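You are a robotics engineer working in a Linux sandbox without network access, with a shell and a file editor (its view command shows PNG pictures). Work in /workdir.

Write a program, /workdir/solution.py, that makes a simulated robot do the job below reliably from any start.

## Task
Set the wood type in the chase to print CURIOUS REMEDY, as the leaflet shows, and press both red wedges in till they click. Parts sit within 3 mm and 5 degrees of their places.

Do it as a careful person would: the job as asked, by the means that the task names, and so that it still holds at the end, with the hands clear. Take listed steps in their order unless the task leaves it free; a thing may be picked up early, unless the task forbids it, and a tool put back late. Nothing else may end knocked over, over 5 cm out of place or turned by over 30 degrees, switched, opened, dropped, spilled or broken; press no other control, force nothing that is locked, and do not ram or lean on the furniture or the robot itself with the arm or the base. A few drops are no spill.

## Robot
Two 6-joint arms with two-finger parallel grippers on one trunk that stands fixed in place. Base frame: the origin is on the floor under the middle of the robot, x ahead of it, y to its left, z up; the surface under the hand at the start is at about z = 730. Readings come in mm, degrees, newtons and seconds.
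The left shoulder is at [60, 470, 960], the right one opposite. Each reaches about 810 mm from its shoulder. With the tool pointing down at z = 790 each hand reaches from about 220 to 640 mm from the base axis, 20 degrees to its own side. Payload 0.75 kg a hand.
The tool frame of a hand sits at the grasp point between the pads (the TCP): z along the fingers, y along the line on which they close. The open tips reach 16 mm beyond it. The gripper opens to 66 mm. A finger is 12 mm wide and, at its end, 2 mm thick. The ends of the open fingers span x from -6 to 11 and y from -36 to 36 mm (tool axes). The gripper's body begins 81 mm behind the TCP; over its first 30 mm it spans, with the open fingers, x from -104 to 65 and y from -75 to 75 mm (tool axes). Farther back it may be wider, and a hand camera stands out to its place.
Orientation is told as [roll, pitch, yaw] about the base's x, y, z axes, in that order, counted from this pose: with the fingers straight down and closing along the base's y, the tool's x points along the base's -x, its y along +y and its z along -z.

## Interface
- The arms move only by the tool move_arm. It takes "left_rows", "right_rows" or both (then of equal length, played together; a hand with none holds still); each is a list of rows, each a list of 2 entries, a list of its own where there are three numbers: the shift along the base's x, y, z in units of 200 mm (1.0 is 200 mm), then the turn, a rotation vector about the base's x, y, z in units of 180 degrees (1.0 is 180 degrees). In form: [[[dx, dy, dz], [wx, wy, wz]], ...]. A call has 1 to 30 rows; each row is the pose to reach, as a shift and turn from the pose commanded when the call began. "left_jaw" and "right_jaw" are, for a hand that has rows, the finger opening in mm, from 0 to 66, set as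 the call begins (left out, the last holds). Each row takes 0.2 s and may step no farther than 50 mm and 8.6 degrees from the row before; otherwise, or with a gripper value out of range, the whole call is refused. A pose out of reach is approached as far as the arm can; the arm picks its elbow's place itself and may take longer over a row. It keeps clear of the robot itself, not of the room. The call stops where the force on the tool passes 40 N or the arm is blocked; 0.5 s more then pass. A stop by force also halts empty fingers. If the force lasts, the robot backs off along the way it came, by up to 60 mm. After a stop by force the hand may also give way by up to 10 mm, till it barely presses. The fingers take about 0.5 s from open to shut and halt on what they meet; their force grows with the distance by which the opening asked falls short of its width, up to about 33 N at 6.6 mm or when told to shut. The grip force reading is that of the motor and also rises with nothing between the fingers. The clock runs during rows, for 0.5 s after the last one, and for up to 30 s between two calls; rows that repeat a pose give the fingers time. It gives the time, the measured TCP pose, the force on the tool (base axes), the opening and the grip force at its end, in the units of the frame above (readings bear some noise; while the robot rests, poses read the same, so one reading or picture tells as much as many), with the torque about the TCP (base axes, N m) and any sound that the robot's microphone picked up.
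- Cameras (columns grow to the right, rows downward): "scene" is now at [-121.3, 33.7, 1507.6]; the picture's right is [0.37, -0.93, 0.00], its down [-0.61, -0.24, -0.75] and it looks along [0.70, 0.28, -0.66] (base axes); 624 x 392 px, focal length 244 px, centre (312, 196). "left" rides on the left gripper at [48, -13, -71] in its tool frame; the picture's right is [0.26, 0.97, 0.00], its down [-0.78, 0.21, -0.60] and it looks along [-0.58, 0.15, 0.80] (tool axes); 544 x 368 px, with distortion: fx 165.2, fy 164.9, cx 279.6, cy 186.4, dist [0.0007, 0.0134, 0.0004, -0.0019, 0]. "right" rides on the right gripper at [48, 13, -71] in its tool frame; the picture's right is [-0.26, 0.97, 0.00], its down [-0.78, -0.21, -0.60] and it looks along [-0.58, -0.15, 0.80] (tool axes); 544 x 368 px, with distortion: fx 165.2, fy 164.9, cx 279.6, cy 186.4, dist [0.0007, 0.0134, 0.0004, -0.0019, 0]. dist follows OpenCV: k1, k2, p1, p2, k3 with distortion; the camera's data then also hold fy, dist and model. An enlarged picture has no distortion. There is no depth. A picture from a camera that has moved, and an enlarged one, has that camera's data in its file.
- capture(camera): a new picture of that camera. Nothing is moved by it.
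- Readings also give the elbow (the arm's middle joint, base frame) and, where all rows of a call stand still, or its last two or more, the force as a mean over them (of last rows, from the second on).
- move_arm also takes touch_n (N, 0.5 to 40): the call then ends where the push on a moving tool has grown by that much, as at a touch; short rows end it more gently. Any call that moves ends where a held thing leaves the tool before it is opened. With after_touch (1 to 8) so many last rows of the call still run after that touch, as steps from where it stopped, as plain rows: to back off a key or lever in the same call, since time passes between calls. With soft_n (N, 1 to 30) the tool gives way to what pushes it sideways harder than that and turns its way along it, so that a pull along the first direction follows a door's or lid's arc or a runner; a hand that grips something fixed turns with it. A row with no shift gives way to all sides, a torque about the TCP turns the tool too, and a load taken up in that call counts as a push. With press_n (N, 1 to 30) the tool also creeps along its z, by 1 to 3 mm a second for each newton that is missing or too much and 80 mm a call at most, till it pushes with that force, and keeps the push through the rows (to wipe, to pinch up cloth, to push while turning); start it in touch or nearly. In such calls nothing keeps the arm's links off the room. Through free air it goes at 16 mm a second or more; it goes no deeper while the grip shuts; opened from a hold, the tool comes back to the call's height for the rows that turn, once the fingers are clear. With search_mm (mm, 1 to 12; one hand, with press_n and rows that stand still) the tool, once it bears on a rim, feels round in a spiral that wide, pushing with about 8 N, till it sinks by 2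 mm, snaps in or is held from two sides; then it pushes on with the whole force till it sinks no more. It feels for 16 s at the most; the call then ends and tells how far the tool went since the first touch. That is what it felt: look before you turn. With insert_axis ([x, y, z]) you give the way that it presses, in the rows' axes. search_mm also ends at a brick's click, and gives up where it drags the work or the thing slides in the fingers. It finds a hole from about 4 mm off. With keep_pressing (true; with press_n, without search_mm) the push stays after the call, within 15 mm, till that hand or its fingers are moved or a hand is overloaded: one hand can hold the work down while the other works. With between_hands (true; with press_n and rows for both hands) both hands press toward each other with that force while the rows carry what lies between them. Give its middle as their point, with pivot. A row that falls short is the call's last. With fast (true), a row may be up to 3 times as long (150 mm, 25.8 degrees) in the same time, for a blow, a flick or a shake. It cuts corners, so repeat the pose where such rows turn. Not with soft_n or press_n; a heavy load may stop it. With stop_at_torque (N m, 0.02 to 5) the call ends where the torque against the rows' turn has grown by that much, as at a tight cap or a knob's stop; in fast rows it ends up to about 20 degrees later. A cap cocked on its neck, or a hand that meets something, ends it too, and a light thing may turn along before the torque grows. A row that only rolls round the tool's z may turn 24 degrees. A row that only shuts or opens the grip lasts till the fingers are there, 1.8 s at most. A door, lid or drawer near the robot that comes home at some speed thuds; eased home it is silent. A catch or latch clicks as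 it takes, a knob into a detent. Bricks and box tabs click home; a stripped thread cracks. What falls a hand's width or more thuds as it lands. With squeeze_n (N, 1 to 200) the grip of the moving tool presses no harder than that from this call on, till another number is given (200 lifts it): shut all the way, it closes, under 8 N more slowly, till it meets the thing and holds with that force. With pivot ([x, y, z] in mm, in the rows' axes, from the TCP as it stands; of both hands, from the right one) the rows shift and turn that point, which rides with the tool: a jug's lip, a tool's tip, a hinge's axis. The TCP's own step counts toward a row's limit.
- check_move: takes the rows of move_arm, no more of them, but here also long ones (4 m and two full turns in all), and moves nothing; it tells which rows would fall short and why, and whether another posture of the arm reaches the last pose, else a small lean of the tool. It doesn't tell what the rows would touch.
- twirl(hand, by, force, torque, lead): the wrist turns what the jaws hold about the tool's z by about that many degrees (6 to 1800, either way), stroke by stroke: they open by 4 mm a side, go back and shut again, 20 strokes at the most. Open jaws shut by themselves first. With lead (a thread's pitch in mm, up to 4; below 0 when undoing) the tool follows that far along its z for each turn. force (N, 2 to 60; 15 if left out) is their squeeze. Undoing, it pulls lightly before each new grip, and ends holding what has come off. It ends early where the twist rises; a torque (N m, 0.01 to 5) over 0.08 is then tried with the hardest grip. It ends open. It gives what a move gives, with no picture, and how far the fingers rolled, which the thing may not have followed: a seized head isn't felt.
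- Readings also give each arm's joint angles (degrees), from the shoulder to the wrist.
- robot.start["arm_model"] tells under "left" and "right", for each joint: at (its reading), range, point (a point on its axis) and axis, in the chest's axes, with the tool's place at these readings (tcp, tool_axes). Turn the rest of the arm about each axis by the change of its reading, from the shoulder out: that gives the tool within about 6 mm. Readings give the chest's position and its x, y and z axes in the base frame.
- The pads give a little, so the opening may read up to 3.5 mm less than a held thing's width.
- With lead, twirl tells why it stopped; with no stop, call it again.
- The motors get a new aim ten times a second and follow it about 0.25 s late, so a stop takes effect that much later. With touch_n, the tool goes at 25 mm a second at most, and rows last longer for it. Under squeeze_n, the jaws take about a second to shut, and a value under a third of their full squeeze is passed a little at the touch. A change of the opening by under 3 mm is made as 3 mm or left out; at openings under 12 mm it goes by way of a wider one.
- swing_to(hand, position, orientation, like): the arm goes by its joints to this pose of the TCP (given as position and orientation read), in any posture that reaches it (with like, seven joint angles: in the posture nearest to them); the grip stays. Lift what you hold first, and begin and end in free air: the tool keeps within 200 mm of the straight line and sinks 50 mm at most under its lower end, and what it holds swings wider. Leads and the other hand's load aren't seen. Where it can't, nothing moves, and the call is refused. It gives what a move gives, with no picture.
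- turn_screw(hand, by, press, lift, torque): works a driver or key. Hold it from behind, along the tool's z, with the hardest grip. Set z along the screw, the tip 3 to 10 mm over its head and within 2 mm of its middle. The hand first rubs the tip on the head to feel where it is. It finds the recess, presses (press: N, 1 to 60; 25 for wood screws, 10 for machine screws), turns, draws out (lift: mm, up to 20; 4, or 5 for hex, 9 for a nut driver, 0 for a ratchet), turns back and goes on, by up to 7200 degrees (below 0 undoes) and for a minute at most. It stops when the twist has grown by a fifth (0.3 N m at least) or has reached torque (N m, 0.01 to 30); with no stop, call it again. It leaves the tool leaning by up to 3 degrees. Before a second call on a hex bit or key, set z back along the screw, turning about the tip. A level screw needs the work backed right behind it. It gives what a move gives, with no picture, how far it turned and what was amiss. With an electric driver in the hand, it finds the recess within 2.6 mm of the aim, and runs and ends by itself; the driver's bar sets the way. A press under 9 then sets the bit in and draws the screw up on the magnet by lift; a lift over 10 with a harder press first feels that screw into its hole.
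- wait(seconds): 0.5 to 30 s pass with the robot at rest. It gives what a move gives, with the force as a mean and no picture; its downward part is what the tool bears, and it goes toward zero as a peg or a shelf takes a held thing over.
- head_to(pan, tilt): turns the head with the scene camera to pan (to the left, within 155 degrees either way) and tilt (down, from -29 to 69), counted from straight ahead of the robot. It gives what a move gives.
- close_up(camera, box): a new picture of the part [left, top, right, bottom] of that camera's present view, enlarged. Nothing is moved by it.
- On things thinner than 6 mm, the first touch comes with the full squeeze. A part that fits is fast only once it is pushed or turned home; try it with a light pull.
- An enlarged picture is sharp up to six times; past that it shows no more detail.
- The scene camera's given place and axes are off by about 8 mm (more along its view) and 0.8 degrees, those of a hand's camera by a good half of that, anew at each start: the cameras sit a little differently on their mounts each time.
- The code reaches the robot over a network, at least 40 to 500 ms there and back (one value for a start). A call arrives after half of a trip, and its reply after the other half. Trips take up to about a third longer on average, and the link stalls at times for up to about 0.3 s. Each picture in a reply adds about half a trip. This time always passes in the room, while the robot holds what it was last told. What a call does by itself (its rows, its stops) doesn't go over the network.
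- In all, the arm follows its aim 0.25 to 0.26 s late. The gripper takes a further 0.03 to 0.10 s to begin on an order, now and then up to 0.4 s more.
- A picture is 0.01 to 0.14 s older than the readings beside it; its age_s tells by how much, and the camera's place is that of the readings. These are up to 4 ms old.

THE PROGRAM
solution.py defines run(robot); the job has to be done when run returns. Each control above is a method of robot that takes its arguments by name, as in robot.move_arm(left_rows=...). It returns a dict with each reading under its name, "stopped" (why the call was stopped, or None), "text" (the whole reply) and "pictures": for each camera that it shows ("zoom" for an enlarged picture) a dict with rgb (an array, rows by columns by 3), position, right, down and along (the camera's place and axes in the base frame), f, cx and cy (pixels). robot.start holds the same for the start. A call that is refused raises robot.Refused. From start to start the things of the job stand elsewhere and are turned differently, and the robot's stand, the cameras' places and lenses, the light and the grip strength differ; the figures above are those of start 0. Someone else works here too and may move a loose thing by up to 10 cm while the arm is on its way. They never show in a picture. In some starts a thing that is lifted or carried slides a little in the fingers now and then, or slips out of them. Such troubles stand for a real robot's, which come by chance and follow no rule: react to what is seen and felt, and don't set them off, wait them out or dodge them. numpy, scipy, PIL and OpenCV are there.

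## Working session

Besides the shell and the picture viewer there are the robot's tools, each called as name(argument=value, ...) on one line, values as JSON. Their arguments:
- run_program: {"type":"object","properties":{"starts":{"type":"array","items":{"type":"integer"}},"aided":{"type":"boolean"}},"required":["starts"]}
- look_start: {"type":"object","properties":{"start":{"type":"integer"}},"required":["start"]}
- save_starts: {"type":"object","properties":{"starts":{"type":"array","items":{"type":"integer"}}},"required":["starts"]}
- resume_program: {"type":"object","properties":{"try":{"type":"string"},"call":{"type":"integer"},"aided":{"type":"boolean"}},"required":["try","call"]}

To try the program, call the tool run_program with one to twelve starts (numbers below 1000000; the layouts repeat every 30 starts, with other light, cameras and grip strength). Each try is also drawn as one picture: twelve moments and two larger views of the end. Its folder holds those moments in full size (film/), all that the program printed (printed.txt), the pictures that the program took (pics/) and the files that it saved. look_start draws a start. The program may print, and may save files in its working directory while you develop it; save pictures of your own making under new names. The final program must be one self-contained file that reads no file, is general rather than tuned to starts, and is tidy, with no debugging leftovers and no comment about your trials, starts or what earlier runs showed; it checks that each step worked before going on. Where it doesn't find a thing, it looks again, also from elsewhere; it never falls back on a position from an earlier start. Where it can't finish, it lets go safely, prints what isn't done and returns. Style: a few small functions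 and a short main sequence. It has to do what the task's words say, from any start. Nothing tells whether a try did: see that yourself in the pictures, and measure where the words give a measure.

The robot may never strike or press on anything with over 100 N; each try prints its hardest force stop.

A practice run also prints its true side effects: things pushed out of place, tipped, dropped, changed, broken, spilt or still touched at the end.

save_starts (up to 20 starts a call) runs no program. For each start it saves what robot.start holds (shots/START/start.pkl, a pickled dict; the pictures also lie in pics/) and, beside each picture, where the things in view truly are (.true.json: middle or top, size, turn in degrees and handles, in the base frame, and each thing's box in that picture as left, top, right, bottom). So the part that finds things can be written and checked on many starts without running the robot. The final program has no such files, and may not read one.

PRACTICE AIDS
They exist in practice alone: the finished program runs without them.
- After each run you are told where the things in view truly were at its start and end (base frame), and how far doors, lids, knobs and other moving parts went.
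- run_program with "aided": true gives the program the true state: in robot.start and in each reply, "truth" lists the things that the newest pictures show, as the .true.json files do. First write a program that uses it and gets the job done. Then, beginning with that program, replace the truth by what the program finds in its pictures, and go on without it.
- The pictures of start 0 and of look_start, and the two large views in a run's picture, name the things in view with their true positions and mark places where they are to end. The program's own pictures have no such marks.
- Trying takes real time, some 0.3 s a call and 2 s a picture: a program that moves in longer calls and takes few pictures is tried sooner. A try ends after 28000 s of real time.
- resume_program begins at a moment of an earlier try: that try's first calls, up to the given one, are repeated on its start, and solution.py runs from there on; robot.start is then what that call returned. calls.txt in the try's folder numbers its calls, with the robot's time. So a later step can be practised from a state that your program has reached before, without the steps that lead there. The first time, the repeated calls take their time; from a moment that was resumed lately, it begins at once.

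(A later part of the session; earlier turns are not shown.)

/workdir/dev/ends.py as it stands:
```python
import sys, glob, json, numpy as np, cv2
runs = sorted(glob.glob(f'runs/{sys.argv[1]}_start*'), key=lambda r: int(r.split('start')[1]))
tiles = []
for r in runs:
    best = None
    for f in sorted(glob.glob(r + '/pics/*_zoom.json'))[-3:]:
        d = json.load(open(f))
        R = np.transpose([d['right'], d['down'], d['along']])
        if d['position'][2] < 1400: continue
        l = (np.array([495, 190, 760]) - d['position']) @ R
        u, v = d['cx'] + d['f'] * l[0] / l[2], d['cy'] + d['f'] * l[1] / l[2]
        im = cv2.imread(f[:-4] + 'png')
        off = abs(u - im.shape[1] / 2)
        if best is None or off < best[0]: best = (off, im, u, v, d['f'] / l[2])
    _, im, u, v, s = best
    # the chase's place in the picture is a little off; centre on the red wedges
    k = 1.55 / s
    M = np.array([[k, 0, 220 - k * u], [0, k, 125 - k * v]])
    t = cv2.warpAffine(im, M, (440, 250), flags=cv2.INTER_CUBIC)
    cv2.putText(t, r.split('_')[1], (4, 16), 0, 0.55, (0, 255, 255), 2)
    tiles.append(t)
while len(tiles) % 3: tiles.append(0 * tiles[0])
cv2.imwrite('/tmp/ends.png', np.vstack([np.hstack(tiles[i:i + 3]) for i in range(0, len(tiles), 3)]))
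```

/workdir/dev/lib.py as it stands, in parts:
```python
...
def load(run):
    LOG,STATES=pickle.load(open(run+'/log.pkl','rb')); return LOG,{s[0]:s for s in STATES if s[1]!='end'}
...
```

View /tmp/a.png

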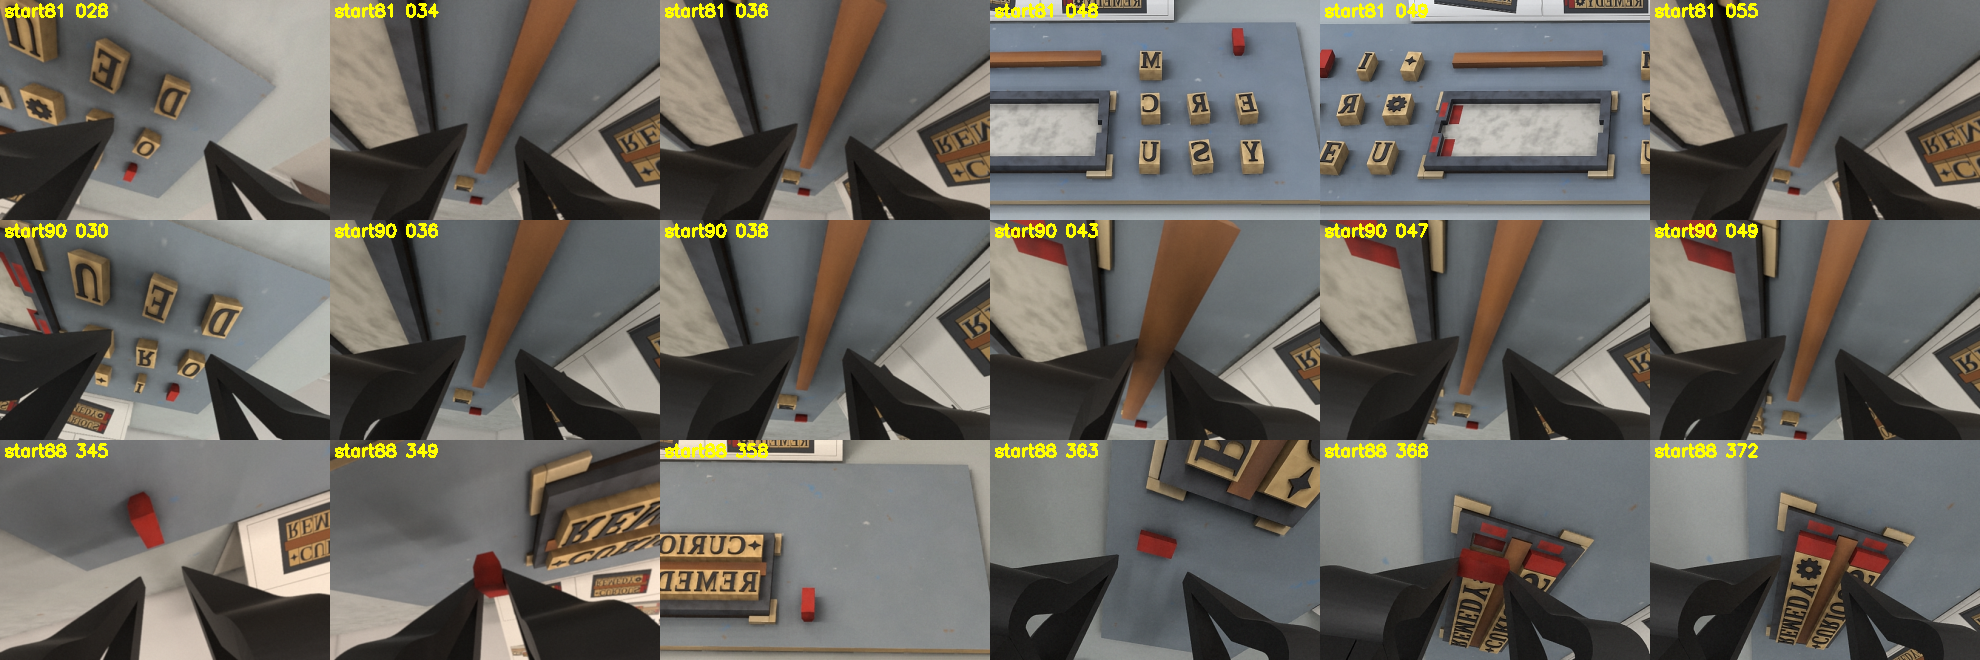

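run_program(starts=[92,93,94,95,96,97,98,99,100,101,102,103])

```text
start 92: the program ran to its end; ended at 906 s after 329 calls; force stops 0; side effects: none; picture: runs/042_start92/film.png
truly, at the start (base frame, mm): spacing bar middle [625.0, 195.0, 747.0], turned -89.0 degrees; star type block middle [606.0, 365.0, 753.0], turned 85.0 degrees; letter c block middle [528.0, 15.0, 753.0], turned -88.0 degrees; letter u block middle [450.0, 15.0, 753.0], turned -92.0 degrees; letter r block middle [528.0, -51.0, 753.0], turned -83.0 degrees; letter i block middle [606.0, 431.0, 753.0], turned -94.0 degrees; letter o block middle [528.0, 497.0, 753.0], turned -97.0 degrees; letter u block middle [450.0, 365.0, 753.0], turned -92.0 degrees; letter s block middle [450.0, -51.0, 753.0], turned 97.0 degrees; letter r block middle [528.0, 431.0, 753.0], turned -84.0 degrees; letter e block middle [450.0, 431.0, 753.0], turned 85.0 degrees; letter m block middle [606.0, 15.0, 753.0], turned -91.0 degrees; letter e block middle [528.0, -117.0, 753.0], turned -83.0 degrees; letter d block middle [450.0, 497.0, 753.0], turned 96.0 degrees; letter y block middle [450.0, -117.0, 753.0], turned -88.0 degrees; cog type block middle [528.0, 365.0, 753.0], turned -88.0 degrees
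truly, at the end (base frame, mm): spacing bar middle [496.0, 189.0, 753.0], turned -90.0 degrees; star type block middle [524.0, 96.0, 759.0], turned 90.0 degrees; letter c block middle [524.0, 119.0, 759.0], turned -90.0 degrees; letter u block middle [524.0, 145.0, 759.0], turned -90.0 degrees; letter r block middle [467.0, 99.0, 759.0], turned -90.0 degrees; letter i block middle [524.0, 191.0, 759.0], turned -90.0 degrees; letter o block middle [524.0, 211.0, 759.0], turned -90.0 degrees; letter u block middle [524.0, 237.0, 759.0], turned -90.0 degrees; letter s block middle [524.0, 263.0, 759.0], turned -90.0 degrees; letter r block middle [524.0, 171.0, 759.0], turned -90.0 degrees; letter e block middle [467.0, 124.0, 759.0], turned -90.0 degrees; letter m block middle [467.0, 152.0, 759.0], turned -90.0 degrees; letter e block middle [467.0, 180.0, 759.0], turned -90.0 degrees; letter d block middle [467.0, 205.0, 759.0], turned -90.0 degrees; letter y block middle [467.0, 231.0, 759.0], turned -90.0 degrees; cog type block middle [467.0, 260.0, 759.0], turned -90.0 degrees
Both rows are set and both wedges have clicked.

start 93: the program ran to its end; ended at 853 s after 310 calls; force stops 0; side effects: none; picture: runs/042_start93/film.png
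truly, at the start (base frame, mm): spacing bar middle [625.0, 195.0, 747.0], turned -89.0 degrees; star type block middle [606.0, 365.0, 753.0], turned 85.0 degrees; letter c block middle [528.0, 15.0, 753.0], turned -88.0 degrees; letter u block middle [450.0, 15.0, 753.0], turned -92.0 degrees; letter r block middle [528.0, -51.0, 753.0], turned -83.0 degrees; letter i block middle [606.0, 431.0, 753.0], turned -94.0 degrees; letter o block middle [528.0, 497.0, 753.0], turned -97.0 degrees; letter u block middle [450.0, 365.0, 753.0], turned -92.0 degrees; letter s block middle [450.0, -51.0, 753.0], turned 97.0 degrees; letter r block middle [528.0, 431.0, 753.0], turned -84.0 degrees; letter e block middle [450.0, 431.0, 753.0], turned 85.0 degrees; letter m block middle [606.0, 15.0, 753.0], turned -91.0 degrees; letter e block middle [528.0, -117.0, 753.0], turned -83.0 degrees; letter d block middle [450.0, 497.0, 753.0], turned 96.0 degrees; letter y block middle [450.0, -117.0, 753.0], turned -88.0 degrees; cog type block middle [528.0, 365.0, 753.0], turned -88.0 degrees
truly, at the end (base frame, mm): spacing bar middle [496.0, 189.0, 753.0], turned -90.0 degrees; star type block middle [525.0, 95.0, 759.0], turned 90.0 degrees; letter c block middle [525.0, 118.0, 759.0], turned -90.0 degrees; letter u block middle [525.0, 145.0, 759.0], turned -90.0 degrees; letter r block middle [468.0, 98.0, 759.0], turned -90.0 degrees; letter i block middle [524.0, 191.0, 759.0], turned -90.0 degrees; letter o block middle [525.0, 211.0, 759.0], turned -90.0 degrees; letter u block middle [524.0, 237.0, 759.0], turned -89.0 degrees; letter s block middle [524.0, 263.0, 759.0], turned -89.0 degrees; letter r block middle [525.0, 171.0, 759.0], turned -90.0 degrees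; letter e block middle [468.0, 124.0, 759.0], turned -90.0 degrees; letter m block middle [468.0, 152.0, 759.0], turned -90.0 degrees; letter e block middle [468.0, 180.0, 759.0], turned -89.0 degrees; letter d block middle [468.0, 205.0, 759.0], turned -89.0 degrees; letter y block middle [467.0, 231.0, 759.0], turned -89.0 degrees; cog type block middle [467.0, 260.0, 759.0], turned -89.0 degrees
Both rows are set and both wedges have clicked.

start 94: the program ran to its end; ended at 962 s after 305 calls; force stops 0; side effects: none; picture: runs/042_start94/film.png
truly, at the start (base frame, mm): spacing bar middle [625.0, 195.0, 747.0], turned -89.0 degrees; star type block middle [606.0, 365.0, 753.0], turned 85.0 degrees; letter c block middle [528.0, 15.0, 753.0], turned -88.0 degrees; letter u block middle [450.0, 15.0, 753.0], turned -92.0 degrees; letter r block middle [528.0, -51.0, 753.0], turned -83.0 degrees; letter i block middle [606.0, 431.0, 753.0], turned -94.0 degrees; letter o block middle [528.0, 497.0, 753.0], turned -97.0 degrees; letter u block middle [450.0, 365.0, 753.0], turned -92.0 degrees; letter s block middle [450.0, -51.0, 753.0], turned 97.0 degrees; letter r block middle [528.0, 431.0, 753.0], turned -84.0 degrees; letter e block middle [450.0, 431.0, 753.0], turned 85.0 degrees; letter m block middle [606.0, 15.0, 753.0], turned -91.0 degrees; letter e block middle [528.0, -117.0, 753.0], turned -83.0 degrees; letter d block middle [450.0, 497.0, 753.0], turned 96.0 degrees; letter y block middle [450.0, -117.0, 753.0], turned -88.0 degrees; cog type block middle [528.0, 365.0, 753.0], turned -88.0 degrees
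truly, at the end (base frame, mm): spacing bar middle [496.0, 189.0, 753.0], turned -90.0 degrees; star type block middle [524.0, 96.0, 759.0], turned 90.0 degrees; letter c block middle [524.0, 119.0, 759.0], turned -90.0 degrees; letter u block middle [524.0, 145.0, 759.0], turned -90.0 degrees; letter r block middle [467.0, 99.0, 759.0], turned -90.0 degrees; letter i block middle [524.0, 191.0, 759.0], turned -90.0 degrees; letter o block middle [524.0, 211.0, 759.0], turned -90.0 degrees; letter u block middle [524.0, 237.0, 759.0], turned -90.0 degrees; letter s block middle [524.0, 263.0, 759.0], turned -90.0 degrees; letter r block middle [524.0, 171.0, 759.0], turned -90.0 degrees; letter e block middle [467.0, 124.0, 759.0], turned -90.0 degrees; letter m block middle [467.0, 152.0, 759.0], turned -90.0 degrees; letter e block middle [467.0, 180.0, 759.0], turned -90.0 degrees; letter d block middle [467.0, 205.0, 759.0], turned -90.0 degrees; letter y block middle [467.0, 231.0, 759.0], turned -90.0 degrees; cog type block middle [467.0, 260.0, 759.0], turned -90.0 degrees
Both rows are set and both wedges have clicked.

start 95: the program ran to its end; ended at 949 s after 374 calls; force stops 1, the hardest at 40 N; side effects: none; picture: runs/042_start95/film.png
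truly, at the start (base frame, mm): spacing bar middle [625.0, 195.0, 747.0], turned -89.0 degrees; star type block middle [606.0, 365.0, 753.0], turned 85.0 degrees; letter c block middle [528.0, 15.0, 753.0], turned -88.0 degrees; letter u block middle [450.0, 15.0, 753.0], turned -92.0 degrees; letter r block middle [528.0, -51.0, 753.0], turned -83.0 degrees; letter i block middle [606.0, 431.0, 753.0], turned -94.0 degrees; letter o block middle [528.0, 497.0, 753.0], turned -97.0 degrees; letter u block middle [450.0, 365.0, 753.0], turned -92.0 degrees; letter s block middle [450.0, -51.0, 753.0], turned 97.0 degrees; letter r block middle [528.0, 431.0, 753.0], turned -84.0 degrees; letter e block middle [450.0, 431.0, 753.0], turned 85.0 degrees; letter m block middle [606.0, 15.0, 753.0], turned -91.0 degrees; letter e block middle [528.0, -117.0, 753.0], turned -83.0 degrees; letter d block middle [450.0, 497.0, 753.0], turned 96.0 degrees; letter y block middle [450.0, -117.0, 753.0], turned -88.0 degrees; cog type block middle [528.0, 365.0, 753.0], turned -88.0 degrees
truly, at the end (base frame, mm): spacing bar middle [496.0, 189.0, 753.0], turned -90.0 degrees; star type block middle [524.0, 96.0, 759.0], turned 90.0 degrees; letter c block middle [524.0, 119.0, 759.0], turned -90.0 degrees; letter u block middle [524.0, 145.0, 759.0], turned -90.0 degrees; letter r block middle [467.0, 99.0, 759.0], turned -90.0 degrees; letter i block middle [524.0, 191.0, 759.0], turned -90.0 degrees; letter o block middle [524.0, 211.0, 759.0], turned -90.0 degrees; letter u block middle [524.0, 237.0, 759.0], turned -90.0 degrees; letter s block middle [524.0, 263.0, 759.0], turned -90.0 degrees; letter r block middle [524.0, 171.0, 759.0], turned -90.0 degrees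; letter e block middle [467.0, 124.0, 759.0], turned -90.0 degrees; letter m block middle [467.0, 152.0, 759.0], turned -90.0 degrees; letter e block middle [467.0, 180.0, 759.0], turned -90.0 degrees; letter d block middle [467.0, 205.0, 759.0], turned -90.0 degrees; letter y block middle [467.0, 231.0, 759.0], turned -90.0 degrees; cog type block middle [467.0, 260.0, 759.0], turned -90.0 degrees
Both rows are set and both wedges have clicked.

start 96: the program ran to its end; ended at 934 s after 311 calls; force stops 0; side effects: none; picture: runs/042_start96/film.png
truly, at the start (base frame, mm): spacing bar middle [625.0, 195.0, 747.0], turned -89.0 degrees; star type block middle [606.0, 365.0, 753.0], turned 85.0 degrees; letter c block middle [528.0, 15.0, 753.0], turned -88.0 degrees; letter u block middle [450.0, 15.0, 753.0], turned -92.0 degrees; letter r block middle [528.0, -51.0, 753.0], turned -83.0 degrees; letter i block middle [606.0, 431.0, 753.0], turned -94.0 degrees; letter o block middle [528.0, 497.0, 753.0], turned -97.0 degrees; letter u block middle [450.0, 365.0, 753.0], turned -92.0 degrees; letter s block middle [450.0, -51.0, 753.0], turned 97.0 degrees; letter r block middle [528.0, 431.0, 753.0], turned -84.0 degrees; letter e block middle [450.0, 431.0, 753.0], turned 85.0 degrees; letter m block middle [606.0, 15.0, 753.0], turned -91.0 degrees; letter e block middle [528.0, -117.0, 753.0], turned -83.0 degrees; letter d block middle [450.0, 497.0, 753.0], turned 96.0 degrees; letter y block middle [450.0, -117.0, 753.0], turned -88.0 degrees; cog type block middle [528.0, 365.0, 753.0], turned -88.0 degrees
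truly, at the end (base frame, mm): spacing bar middle [496.0, 189.0, 753.0], turned -90.0 degrees; star type block middle [524.0, 95.0, 759.0], turned 90.0 degrees; letter c block middle [524.0, 118.0, 759.0], turned -90.0 degrees; letter u block middle [524.0, 144.0, 759.0], turned -90.0 degrees; letter r block middle [467.0, 98.0, 759.0], turned -90.0 degrees; letter i block middle [524.0, 190.0, 759.0], turned -90.0 degrees; letter o block middle [524.0, 210.0, 759.0], turned -90.0 degrees; letter u block middle [524.0, 236.0, 759.0], turned -90.0 degrees; letter s block middle [524.0, 263.0, 759.0], turned -89.0 degrees; letter r block middle [524.0, 170.0, 759.0], turned -90.0 degrees; letter e block middle [467.0, 123.0, 759.0], turned -90.0 degrees; letter m block middle [467.0, 151.0, 759.0], turned -90.0 degrees; letter e block middle [467.0, 180.0, 759.0], turned -90.0 degrees; letter d block middle [467.0, 205.0, 759.0], turned -89.0 degrees; letter y block middle [467.0, 231.0, 759.0], turned -89.0 degrees; cog type block middle [467.0, 260.0, 759.0], turned -90.0 degrees
Both rows are set and both wedges have clicked.

start 97: the program ran to its end; ended at 950 s after 318 calls; force stops 0; side effects: none; picture: runs/042_start97/film.png
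truly, at the start (base frame, mm): spacing bar middle [625.0, 195.0, 747.0], turned -89.0 degrees; star type block middle [606.0, 365.0, 753.0], turned 85.0 degrees; letter c block middle [528.0, 15.0, 753.0], turned -88.0 degrees; letter u block middle [450.0, 15.0, 753.0], turned -92.0 degrees; letter r block middle [528.0, -51.0, 753.0], turned -83.0 degrees; letter i block middle [606.0, 431.0, 753.0], turned -94.0 degrees; letter o block middle [528.0, 497.0, 753.0], turned -97.0 degrees; letter u block middle [450.0, 365.0, 753.0], turned -92.0 degrees; letter s block middle [450.0, -51.0, 753.0], turned 97.0 degrees; letter r block middle [528.0, 431.0, 753.0], turned -84.0 degrees; letter e block middle [450.0, 431.0, 753.0], turned 85.0 degrees; letter m block middle [606.0, 15.0, 753.0], turned -91.0 degrees; letter e block middle [528.0, -117.0, 753.0], turned -83.0 degrees; letter d block middle [450.0, 497.0, 753.0], turned 96.0 degrees; letter y block middle [450.0, -117.0, 753.0], turned -88.0 degrees; cog type block middle [528.0, 365.0, 753.0], turned -88.0 degrees
truly, at the end (base frame, mm): spacing bar middle [496.0, 189.0, 753.0], turned -90.0 degrees; star type block middle [524.0, 96.0, 759.0], turned 90.0 degrees; letter c block middle [524.0, 119.0, 759.0], turned -90.0 degrees; letter u block middle [524.0, 145.0, 759.0], turned -90.0 degrees; letter r block middle [467.0, 99.0, 759.0], turned -90.0 degrees; letter i block middle [524.0, 191.0, 759.0], turned -90.0 degrees; letter o block middle [524.0, 211.0, 759.0], turned -90.0 degrees; letter u block middle [524.0, 237.0, 759.0], turned -90.0 degrees; letter s block middle [524.0, 263.0, 759.0], turned -90.0 degrees; letter r block middle [524.0, 171.0, 759.0], turned -90.0 degrees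; letter e block middle [467.0, 124.0, 759.0], turned -90.0 degrees; letter m block middle [467.0, 152.0, 759.0], turned -90.0 degrees; letter e block middle [467.0, 180.0, 759.0], turned -90.0 degrees; letter d block middle [467.0, 205.0, 759.0], turned -90.0 degrees; letter y block middle [467.0, 231.0, 759.0], turned -90.0 degrees; cog type block middle [467.0, 260.0, 759.0], turned -90.0 degrees
Both rows are set and both wedges have clicked.

start 98: the program ran to its end; ended at 860 s after 307 calls; force stops 0; side effects: none; picture: runs/042_start98/film.png
truly, at the start (base frame, mm): spacing bar middle [625.0, 195.0, 747.0], turned -89.0 degrees; star type block middle [606.0, 365.0, 753.0], turned 85.0 degrees; letter c block middle [528.0, 15.0, 753.0], turned -88.0 degrees; letter u block middle [450.0, 15.0, 753.0], turned -92.0 degrees; letter r block middle [528.0, -51.0, 753.0], turned -83.0 degrees; letter i block middle [606.0, 431.0, 753.0], turned -94.0 degrees; letter o block middle [528.0, 497.0, 753.0], turned -97.0 degrees; letter u block middle [450.0, 365.0, 753.0], turned -92.0 degrees; letter s block middle [450.0, -51.0, 753.0], turned 97.0 degrees; letter r block middle [528.0, 431.0, 753.0], turned -84.0 degrees; letter e block middle [450.0, 431.0, 753.0], turned 85.0 degrees; letter m block middle [606.0, 15.0, 753.0], turned -91.0 degrees; letter e block middle [528.0, -117.0, 753.0], turned -83.0 degrees; letter d block middle [450.0, 497.0, 753.0], turned 96.0 degrees; letter y block middle [450.0, -117.0, 753.0], turned -88.0 degrees; cog type block middle [528.0, 365.0, 753.0], turned -88.0 degrees
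truly, at the end (base frame, mm): spacing bar middle [496.0, 189.0, 753.0], turned -90.0 degrees; star type block middle [524.0, 96.0, 759.0], turned 90.0 degrees; letter c block middle [524.0, 119.0, 759.0], turned -90.0 degrees; letter u block middle [524.0, 145.0, 759.0], turned -90.0 degrees; letter r block middle [468.0, 99.0, 759.0], turned -90.0 degrees; letter i block middle [524.0, 191.0, 759.0], turned -90.0 degrees; letter o block middle [524.0, 211.0, 759.0], turned -90.0 degrees; letter u block middle [524.0, 237.0, 759.0], turned -90.0 degrees; letter s block middle [524.0, 263.0, 759.0], turned -90.0 degrees; letter r block middle [524.0, 171.0, 759.0], turned -90.0 degrees; letter e block middle [467.0, 124.0, 759.0], turned -90.0 degrees; letter m block middle [468.0, 152.0, 759.0], turned -90.0 degrees; letter e block middle [468.0, 180.0, 759.0], turned -90.0 degrees; letter d block middle [467.0, 205.0, 759.0], turned -90.0 degrees; letter y block middle [467.0, 231.0, 759.0], turned -90.0 degrees; cog type block middle [467.0, 260.0, 759.0], turned -90.0 degrees
Both rows are set and both wedges have clicked.

start 99: the program ran to its end; ended at 897 s after 321 calls; force stops 0; side effects: none; picture: runs/042_start99/film.png
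truly, at the start (base frame, mm): spacing bar middle [625.0, 195.0, 747.0], turned -89.0 degrees; star type block middle [606.0, 365.0, 753.0], turned 85.0 degrees; letter c block middle [528.0, 15.0, 753.0], turned -88.0 degrees; letter u block middle [450.0, 15.0, 753.0], turned -92.0 degrees; letter r block middle [528.0, -51.0, 753.0], turned -83.0 degrees; letter i block middle [606.0, 431.0, 753.0], turned -94.0 degrees; letter o block middle [528.0, 497.0, 753.0], turned -97.0 degrees; letter u block middle [450.0, 365.0, 753.0], turned -92.0 degrees; letter s block middle [450.0, -51.0, 753.0], turned 97.0 degrees; letter r block middle [528.0, 431.0, 753.0], turned -84.0 degrees; letter e block middle [450.0, 431.0, 753.0], turned 85.0 degrees; letter m block middle [606.0, 15.0, 753.0], turned -91.0 degrees; letter e block middle [528.0, -117.0, 753.0], turned -83.0 degrees; letter d block middle [450.0, 497.0, 753.0], turned 96.0 degrees; letter y block middle [450.0, -117.0, 753.0], turned -88.0 degrees; cog type block middle [528.0, 365.0, 753.0], turned -88.0 degrees
truly, at the end (base frame, mm): spacing bar middle [496.0, 189.0, 753.0], turned -90.0 degrees; star type block middle [524.0, 96.0, 759.0], turned 90.0 degrees; letter c block middle [524.0, 119.0, 759.0], turned -90.0 degrees; letter u block middle [524.0, 145.0, 759.0], turned -90.0 degrees; letter r block middle [467.0, 99.0, 759.0], turned -90.0 degrees; letter i block middle [524.0, 191.0, 759.0], turned -90.0 degrees; letter o block middle [524.0, 211.0, 759.0], turned -90.0 degrees; letter u block middle [524.0, 237.0, 759.0], turned -90.0 degrees; letter s block middle [524.0, 263.0, 759.0], turned -90.0 degrees; letter r block middle [524.0, 171.0, 759.0], turned -90.0 degrees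; letter e block middle [467.0, 124.0, 759.0], turned -90.0 degrees; letter m block middle [467.0, 152.0, 759.0], turned -90.0 degrees; letter e block middle [467.0, 180.0, 759.0], turned -90.0 degrees; letter d block middle [467.0, 205.0, 759.0], turned -90.0 degrees; letter y block middle [467.0, 231.0, 759.0], turned -90.0 degrees; cog type block middle [467.0, 260.0, 759.0], turned -90.0 degrees
Both rows are set and both wedges have clicked.

start 100: the program ran to its end; ended at 870 s after 315 calls; force stops 0; side effects: none; picture: runs/042_start100/film.png
truly, at the start (base frame, mm): spacing bar middle [625.0, 195.0, 747.0], turned -89.0 degrees; star type block middle [606.0, 365.0, 753.0], turned 85.0 degrees; letter c block middle [528.0, 15.0, 753.0], turned -88.0 degrees; letter u block middle [450.0, 15.0, 753.0], turned -92.0 degrees; letter r block middle [528.0, -51.0, 753.0], turned -83.0 degrees; letter i block middle [606.0, 431.0, 753.0], turned -94.0 degrees; letter o block middle [528.0, 497.0, 753.0], turned -97.0 degrees; letter u block middle [450.0, 365.0, 753.0], turned -92.0 degrees; letter s block middle [450.0, -51.0, 753.0], turned 97.0 degrees; letter r block middle [528.0, 431.0, 753.0], turned -84.0 degrees; letter e block middle [450.0, 431.0, 753.0], turned 85.0 degrees; letter m block middle [606.0, 15.0, 753.0], turned -91.0 degrees; letter e block middle [528.0, -117.0, 753.0], turned -83.0 degrees; letter d block middle [450.0, 497.0, 753.0], turned 96.0 degrees; letter y block middle [450.0, -117.0, 753.0], turned -88.0 degrees; cog type block middle [528.0, 365.0, 753.0], turned -88.0 degrees
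truly, at the end (base frame, mm): spacing bar middle [496.0, 189.0, 753.0], turned -90.0 degrees; star type block middle [524.0, 95.0, 759.0], turned 90.0 degrees; letter c block middle [524.0, 119.0, 759.0], turned -90.0 degrees; letter u block middle [524.0, 145.0, 759.0], turned -90.0 degrees; letter r block middle [467.0, 98.0, 759.0], turned -90.0 degrees; letter i block middle [524.0, 191.0, 759.0], turned -90.0 degrees; letter o block middle [524.0, 211.0, 759.0], turned -90.0 degrees; letter u block middle [524.0, 237.0, 759.0], turned -90.0 degrees; letter s block middle [524.0, 263.0, 759.0], turned -90.0 degrees; letter r block middle [524.0, 171.0, 759.0], turned -90.0 degrees; letter e block middle [467.0, 124.0, 759.0], turned -90.0 degrees; letter m block middle [467.0, 152.0, 759.0], turned -90.0 degrees; letter e block middle [467.0, 180.0, 759.0], turned -90.0 degrees; letter d block middle [467.0, 205.0, 759.0], turned -90.0 degrees; letter y block middle [467.0, 231.0, 759.0], turned -90.0 degrees; cog type block middle [467.0, 260.0, 759.0], turned -90.0 degrees
Both rows are set and both wedges have clicked.

start 101: the program ran to its end; ended at 920 s after 315 calls; force stops 0; side effects: none; picture: runs/042_start101/film.png
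truly, at the start (base frame, mm): spacing bar middle [625.0, 195.0, 747.0], turned -89.0 degrees; star type block middle [606.0, 365.0, 753.0], turned 85.0 degrees; letter c block middle [528.0, 15.0, 753.0], turned -88.0 degrees; letter u block middle [450.0, 15.0, 753.0], turned -92.0 degrees; letter r block middle [528.0, -51.0, 753.0], turned -83.0 degrees; letter i block middle [606.0, 431.0, 753.0], turned -94.0 degrees; letter o block middle [528.0, 497.0, 753.0], turned -97.0 degrees; letter u block middle [450.0, 365.0, 753.0], turned -92.0 degrees; letter s block middle [450.0, -51.0, 753.0], turned 97.0 degrees; letter r block middle [528.0, 431.0, 753.0], turned -84.0 degrees; letter e block middle [450.0, 431.0, 753.0], turned 85.0 degrees; letter m block middle [606.0, 15.0, 753.0], turned -91.0 degrees; letter e block middle [528.0, -117.0, 753.0], turned -83.0 degrees; letter d block middle [450.0, 497.0, 753.0], turned 96.0 degrees; letter y block middle [450.0, -117.0, 753.0], turned -88.0 degrees; cog type block middle [528.0, 365.0, 753.0], turned -88.0 degrees
truly, at the end (base frame, mm): spacing bar middle [496.0, 189.0, 753.0], turned -90.0 degrees; star type block middle [525.0, 96.0, 759.0], turned 90.0 degrees; letter c block middle [524.0, 119.0, 759.0], turned -90.0 degrees; letter u block middle [524.0, 145.0, 759.0], turned -90.0 degrees; letter r block middle [467.0, 99.0, 759.0], turned -90.0 degrees; letter i block middle [524.0, 191.0, 759.0], turned -90.0 degrees; letter o block middle [524.0, 211.0, 759.0], turned -90.0 degrees; letter u block middle [524.0, 237.0, 759.0], turned -90.0 degrees; letter s block middle [524.0, 263.0, 759.0], turned -90.0 degrees; letter r block middle [524.0, 171.0, 759.0], turned -90.0 degrees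; letter e block middle [468.0, 124.0, 759.0], turned -90.0 degrees; letter m block middle [468.0, 152.0, 759.0], turned -90.0 degrees; letter e block middle [467.0, 180.0, 759.0], turned -90.0 degrees; letter d block middle [467.0, 205.0, 759.0], turned -90.0 degrees; letter y block middle [467.0, 231.0, 759.0], turned -90.0 degrees; cog type block middle [467.0, 260.0, 759.0], turned -90.0 degrees
Both rows are set and both wedges have clicked.

start 102: the program ran to its end; ended at 990 s after 325 calls; force stops 0; side effects: none; picture: runs/042_start102/film.png
truly, at the start (base frame, mm): spacing bar middle [625.0, 195.0, 747.0], turned -89.0 degrees; star type block middle [606.0, 365.0, 753.0], turned 85.0 degrees; letter c block middle [528.0, 15.0, 753.0], turned -88.0 degrees; letter u block middle [450.0, 15.0, 753.0], turned -92.0 degrees; letter r block middle [528.0, -51.0, 753.0], turned -83.0 degrees; letter i block middle [606.0, 431.0, 753.0], turned -94.0 degrees; letter o block middle [528.0, 497.0, 753.0], turned -97.0 degrees; letter u block middle [450.0, 365.0, 753.0], turned -92.0 degrees; letter s block middle [450.0, -51.0, 753.0], turned 97.0 degrees; letter r block middle [528.0, 431.0, 753.0], turned -84.0 degrees; letter e block middle [450.0, 431.0, 753.0], turned 85.0 degrees; letter m block middle [606.0, 15.0, 753.0], turned -91.0 degrees; letter e block middle [528.0, -117.0, 753.0], turned -83.0 degrees; letter d block middle [450.0, 497.0, 753.0], turned 96.0 degrees; letter y block middle [450.0, -117.0, 753.0], turned -88.0 degrees; cog type block middle [528.0, 365.0, 753.0], turned -88.0 degrees
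truly, at the end (base frame, mm): spacing bar middle [496.0, 189.0, 753.0], turned -90.0 degrees; star type block middle [524.0, 96.0, 759.0], turned 90.0 degrees; letter c block middle [524.0, 119.0, 759.0], turned -90.0 degrees; letter u block middle [524.0, 145.0, 759.0], turned -90.0 degrees; letter r block middle [467.0, 99.0, 759.0], turned -90.0 degrees; letter i block middle [524.0, 191.0, 759.0], turned -90.0 degrees; letter o block middle [524.0, 211.0, 759.0], turned -90.0 degrees; letter u block middle [524.0, 237.0, 759.0], turned -90.0 degrees; letter s block middle [524.0, 263.0, 759.0], turned -90.0 degrees; letter r block middle [524.0, 171.0, 759.0], turned -90.0 degrees; letter e block middle [468.0, 124.0, 759.0], turned -90.0 degrees; letter m block middle [467.0, 152.0, 759.0], turned -90.0 degrees; letter e block middle [467.0, 180.0, 759.0], turned -90.0 degrees; letter d block middle [468.0, 205.0, 759.0], turned -90.0 degrees; letter y block middle [467.0, 231.0, 759.0], turned -90.0 degrees; cog type block middle [467.0, 260.0, 759.0], turned -90.0 degrees
Both rows are set and both wedges have clicked.

start 103: the program ran to its end; ended at 897 s after 312 calls; force stops 0; side effects: none; picture: runs/042_start103/film.png
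truly, at the start (base frame, mm): spacing bar middle [625.0, 195.0, 747.0], turned -89.0 degrees; star type block middle [606.0, 365.0, 753.0], turned 85.0 degrees; letter c block middle [528.0, 15.0, 753.0], turned -88.0 degrees; letter u block middle [450.0, 15.0, 753.0], turned -92.0 degrees; letter r block middle [528.0, -51.0, 753.0], turned -83.0 degrees; letter i block middle [606.0, 431.0, 753.0], turned -94.0 degrees; letter o block middle [528.0, 497.0, 753.0], turned -97.0 degrees; letter u block middle [450.0, 365.0, 753.0], turned -92.0 degrees; letter s block middle [450.0, -51.0, 753.0], turned 97.0 degrees; letter r block middle [528.0, 431.0, 753.0], turned -84.0 degrees; letter e block middle [450.0, 431.0, 753.0], turned 85.0 degrees; letter m block middle [606.0, 15.0, 753.0], turned -91.0 degrees; letter e block middle [528.0, -117.0, 753.0], turned -83.0 degrees; letter d block middle [450.0, 497.0, 753.0], turned 96.0 degrees; letter y block middle [450.0, -117.0, 753.0], turned -88.0 degrees; cog type block middle [528.0, 365.0, 753.0], turned -88.0 degrees
truly, at the end (base frame, mm): spacing bar middle [496.0, 189.0, 753.0], turned -90.0 degrees; star type block middle [524.0, 96.0, 759.0], turned 90.0 degrees; letter c block middle [524.0, 119.0, 759.0], turned -90.0 degrees; letter u block middle [524.0, 145.0, 759.0], turned -90.0 degrees; letter r block middle [467.0, 99.0, 759.0], turned -90.0 degrees; letter i block middle [524.0, 191.0, 759.0], turned -90.0 degrees; letter o block middle [524.0, 211.0, 759.0], turned -90.0 degrees; letter u block middle [524.0, 238.0, 759.0], turned -90.0 degrees; letter s block middle [524.0, 264.0, 759.0], turned -90.0 degrees; letter r block middle [524.0, 171.0, 759.0], turned -90.0 degrees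; letter e block middle [467.0, 124.0, 759.0], turned -90.0 degrees; letter m block middle [467.0, 152.0, 759.0], turned -90.0 degrees; letter e block middle [467.0, 180.0, 759.0], turned -90.0 degrees; letter d block middle [467.0, 205.0, 759.0], turned -90.0 degrees; letter y block middle [467.0, 231.0, 759.0], turned -90.0 degrees; cog type block middle [467.0, 260.0, 759.0], turned -90.0 degrees
Both rows are set and both wedges have clicked.
```

```bash
cd /workdir && sed -i "s/off = abs(u - im.shape\[1\] \/ 2)/off = abs(u - 0.12 * im.shape[1] - im.shape[1] \/ 2) if u > im.shape[1] \/ 2 else 2 * abs(u - im.shape[1] \/ 2)/" dev/ends.py && python dev/ends.py 042; python - <<'P'
import glob, json, re
for r in sorted(glob.glob('runs/042_start*'), key=lambda r:int(r.split('start')[1])):
    seq=[]
    for f in sorted(glob.glob(r+'/pics/*_zoom.json')):
        d=json.load(open(f)); p=d['position']
        seq.append((f.split('/')[-1][:3], 'H' if p[2]>1400 else 'h'))
    s=''.join(c for _,c in seq)
    groups=[(seq[m.start()][0], len(m.group())) for m in re.finditer('H+',s)]
    sw=[l.split()[0] for l in open(r+'/calls.txt') if 'swing' in l][2:]
    print(r, s.count('h'), groups, 'stopped calls before', sw)
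P
for r in runs/041_start*; do echo $r $(grep swing $r/calls.txt | tail -n +3 | cut -d' ' -f1); done; md5sum solution.py
```

```text
runs/042_start92 77 [('014', 7), ('049', 5), ('337', 5), ('376', 1)] stopped calls before []
runs/042_start93 74 [('013', 6), ('045', 5), ('357', 1)] stopped calls before []
runs/042_start94 74 [('013', 7), ('048', 5), ('351', 1)] stopped calls before []
runs/042_start95 83 [('013', 8), ('056', 20), ('104', 6), ('123', 6), ('417', 2)] stopped calls before ['37']
runs/042_start96 75 [('013', 6), ('048', 5), ('357', 1)] stopped calls before []
runs/042_start97 77 [('013', 7), ('049', 5), ('363', 2)] stopped calls before []
runs/042_start98 74 [('014', 7), ('047', 5), ('352', 2)] stopped calls before []
runs/042_start99 75 [('013', 8), ('052', 6), ('365', 2)] stopped calls before []
runs/042_start100 74 [('013', 7), ('049', 5), ('360', 2)] stopped calls before []
runs/042_start101 75 [('014', 8), ('052', 6), ('361', 2)] stopped calls before []
runs/042_start102 75 [('014', 9), ('051', 6), ('112', 6), ('369', 2)] stopped calls before []
runs/042_start103 75 [('013', 7), ('049', 5), ('357', 2)] stopped calls before []
runs/041_start80
runs/041_start81 32
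runs/041_start82
runs/041_start83
runs/041_start84
runs/041_start85
runs/041_start86
runs/041_start87
runs/041_start88
runs/041_start89
runs/041_start90
runs/041_start91
c1f4604cce56d78f1d2feded435bf5f7  solution.py
```

View /tmp/ends.png

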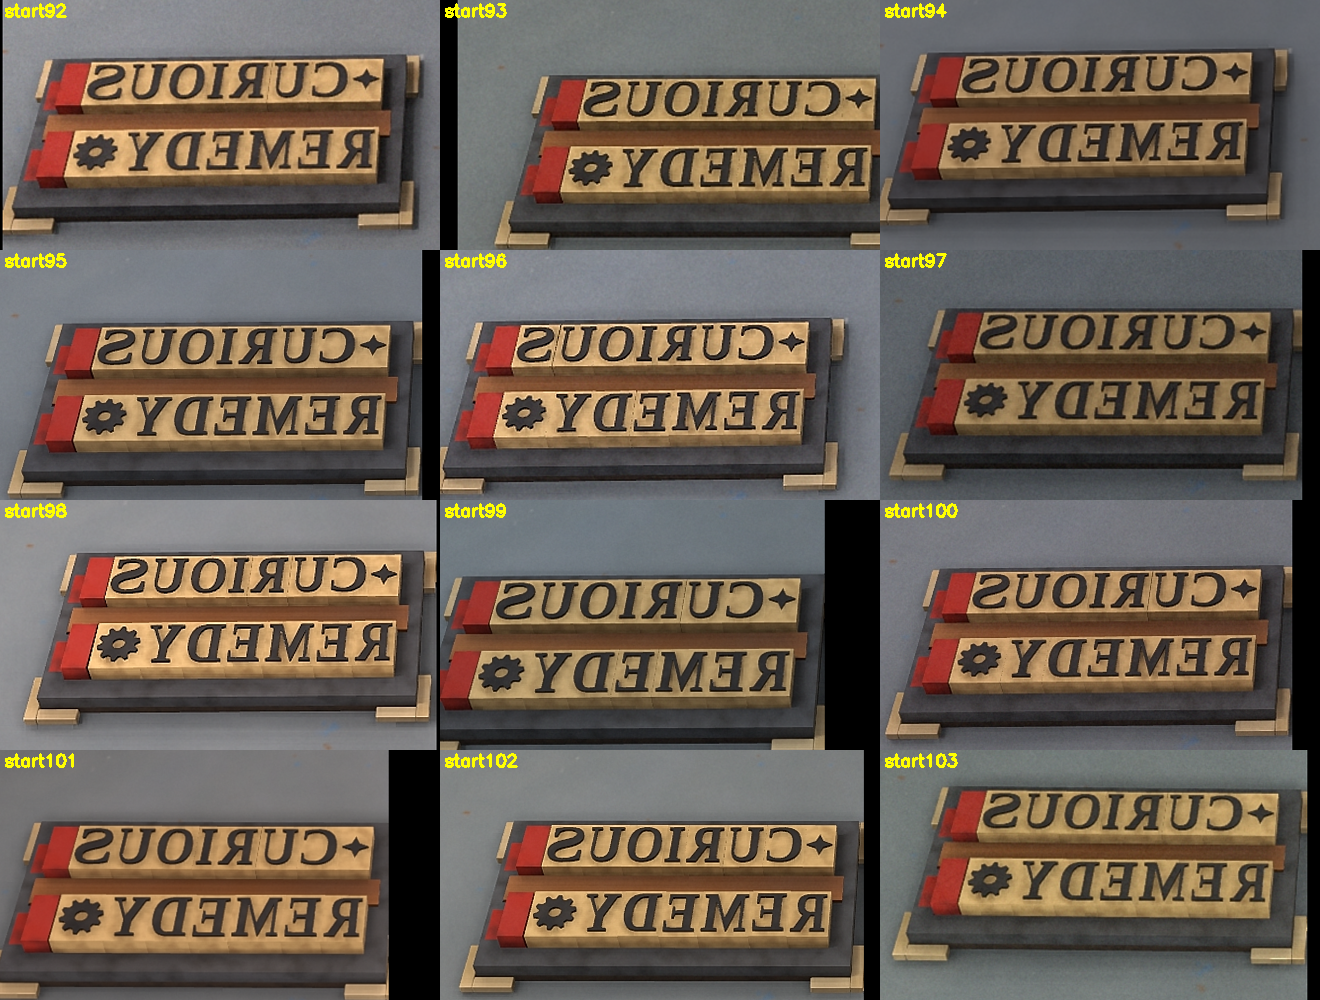

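```bash
cd /workdir && python - <<'P'
import glob, cv2, numpy as np
def row(r, nums):
    fs={int(f.split('/')[-1][:3]):f for f in sorted(glob.glob(f'runs/{r}/pics/*_zoom.png'))}
    ts=[]
    for n in nums:
        n=max(k for k in fs if k<=n)
        t=cv2.resize(cv2.imread(fs[n]),(330,220),interpolation=cv2.INTER_AREA)
        cv2.putText(t,r[4:]+' '+str(n),(4,16),0,0.55,(0,255,255),2); ts.append(t)
    while len(ts)<5: ts.append(0*ts[0])
    return np.hstack(ts)
print([f.split('/')[-1][:3] for f in sorted(glob.glob('runs/042_start95/pics/*_zoom.png'))][8:70])
cv2.imwrite('/tmp/a.png',np.vstack([row('042_start95',[38,55,59,80,92]),row('042_start95',[98,103,107,122,126]),row('042_start92',[330,336,339,340,341]),row('042_start102',[106,111,114,115,116])]))
P
sed -n 26,42p runs/042_start95/calls.txt | tr '\n' ';'
```

```text
['020', '022', '026', '030', '036', '042', '056', '057', '058', '059', '060', '061', '062', '063', '064', '065', '066', '067', '068', '069', '070', '071', '072', '073', '074', '075', '080', '082', '084', '087', '089', '093', '098', '104', '105', '106', '107', '108', '109', '112', '117', '123', '124', '125', '126', '127', '128', '130', '135', '139', '142', '146', '151', '153', '157', '162', '165', '170', '174', '178', '182', '187']
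26 117.2 s move_arm;27 117.5 s close_up;28 120.2 s move_arm;29 121.0 s move_arm;30 123.8 s move_arm;31 127.0 s move_arm;32 127.0 s close_up;33 129.0 s move_arm;34 133.9 s move_arm;35 134.8 s move_arm;36 136.5 s move_arm;37 137.2 s swing_to;38 139.5 s move_arm;39 141.9 s move_arm;40 144.9 s move_arm;41 149.9 s move_arm;42 150.9 s move_arm;
```

View /tmp/a.png

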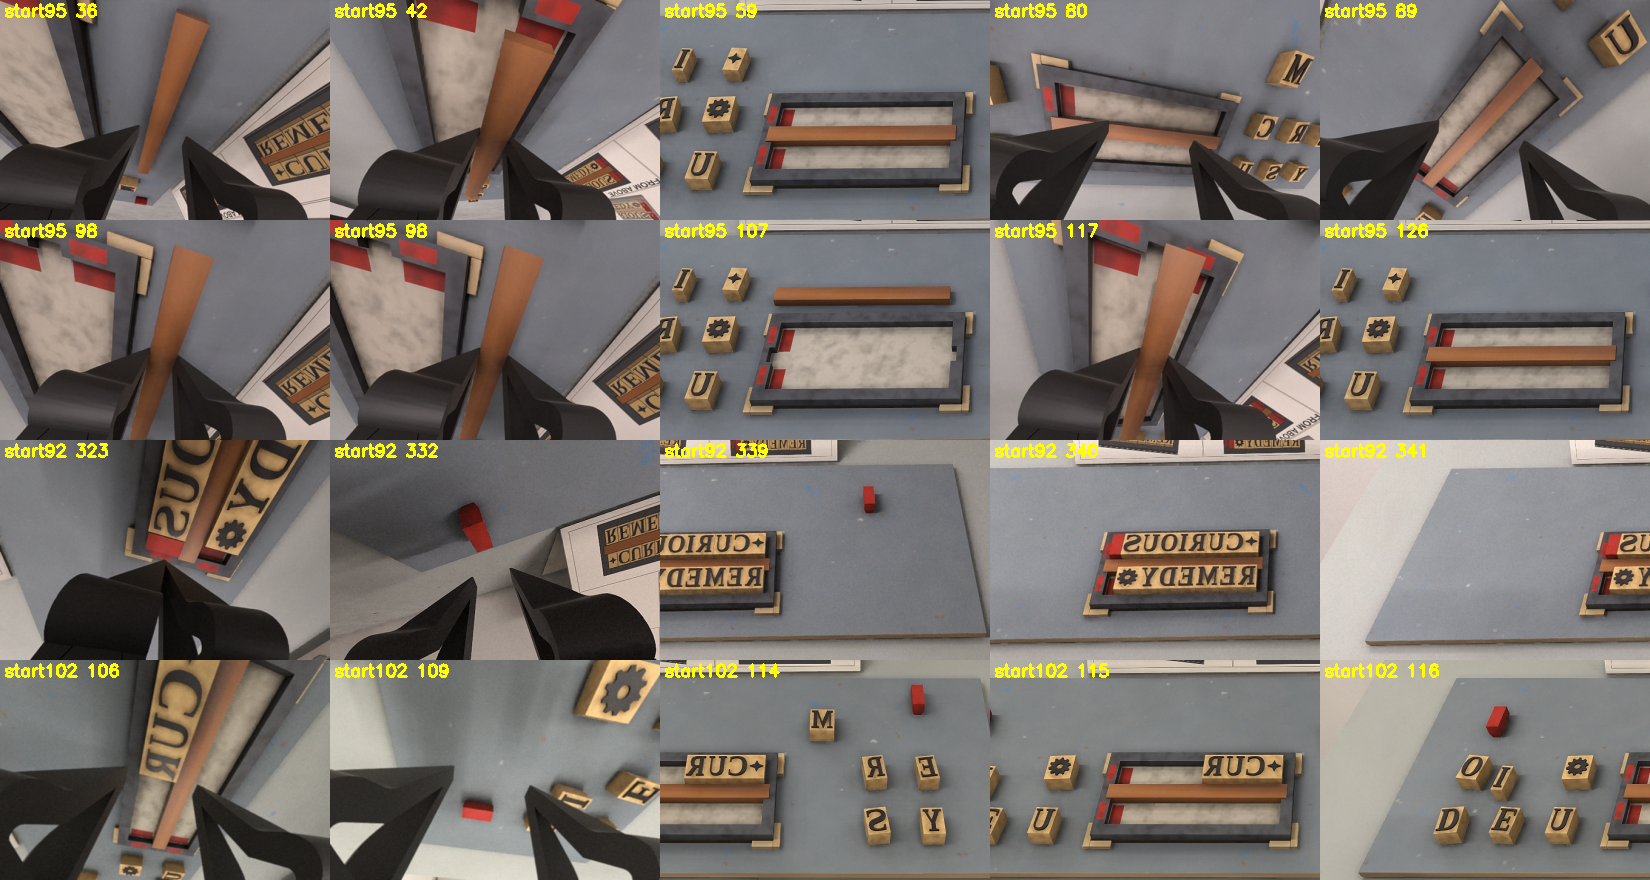

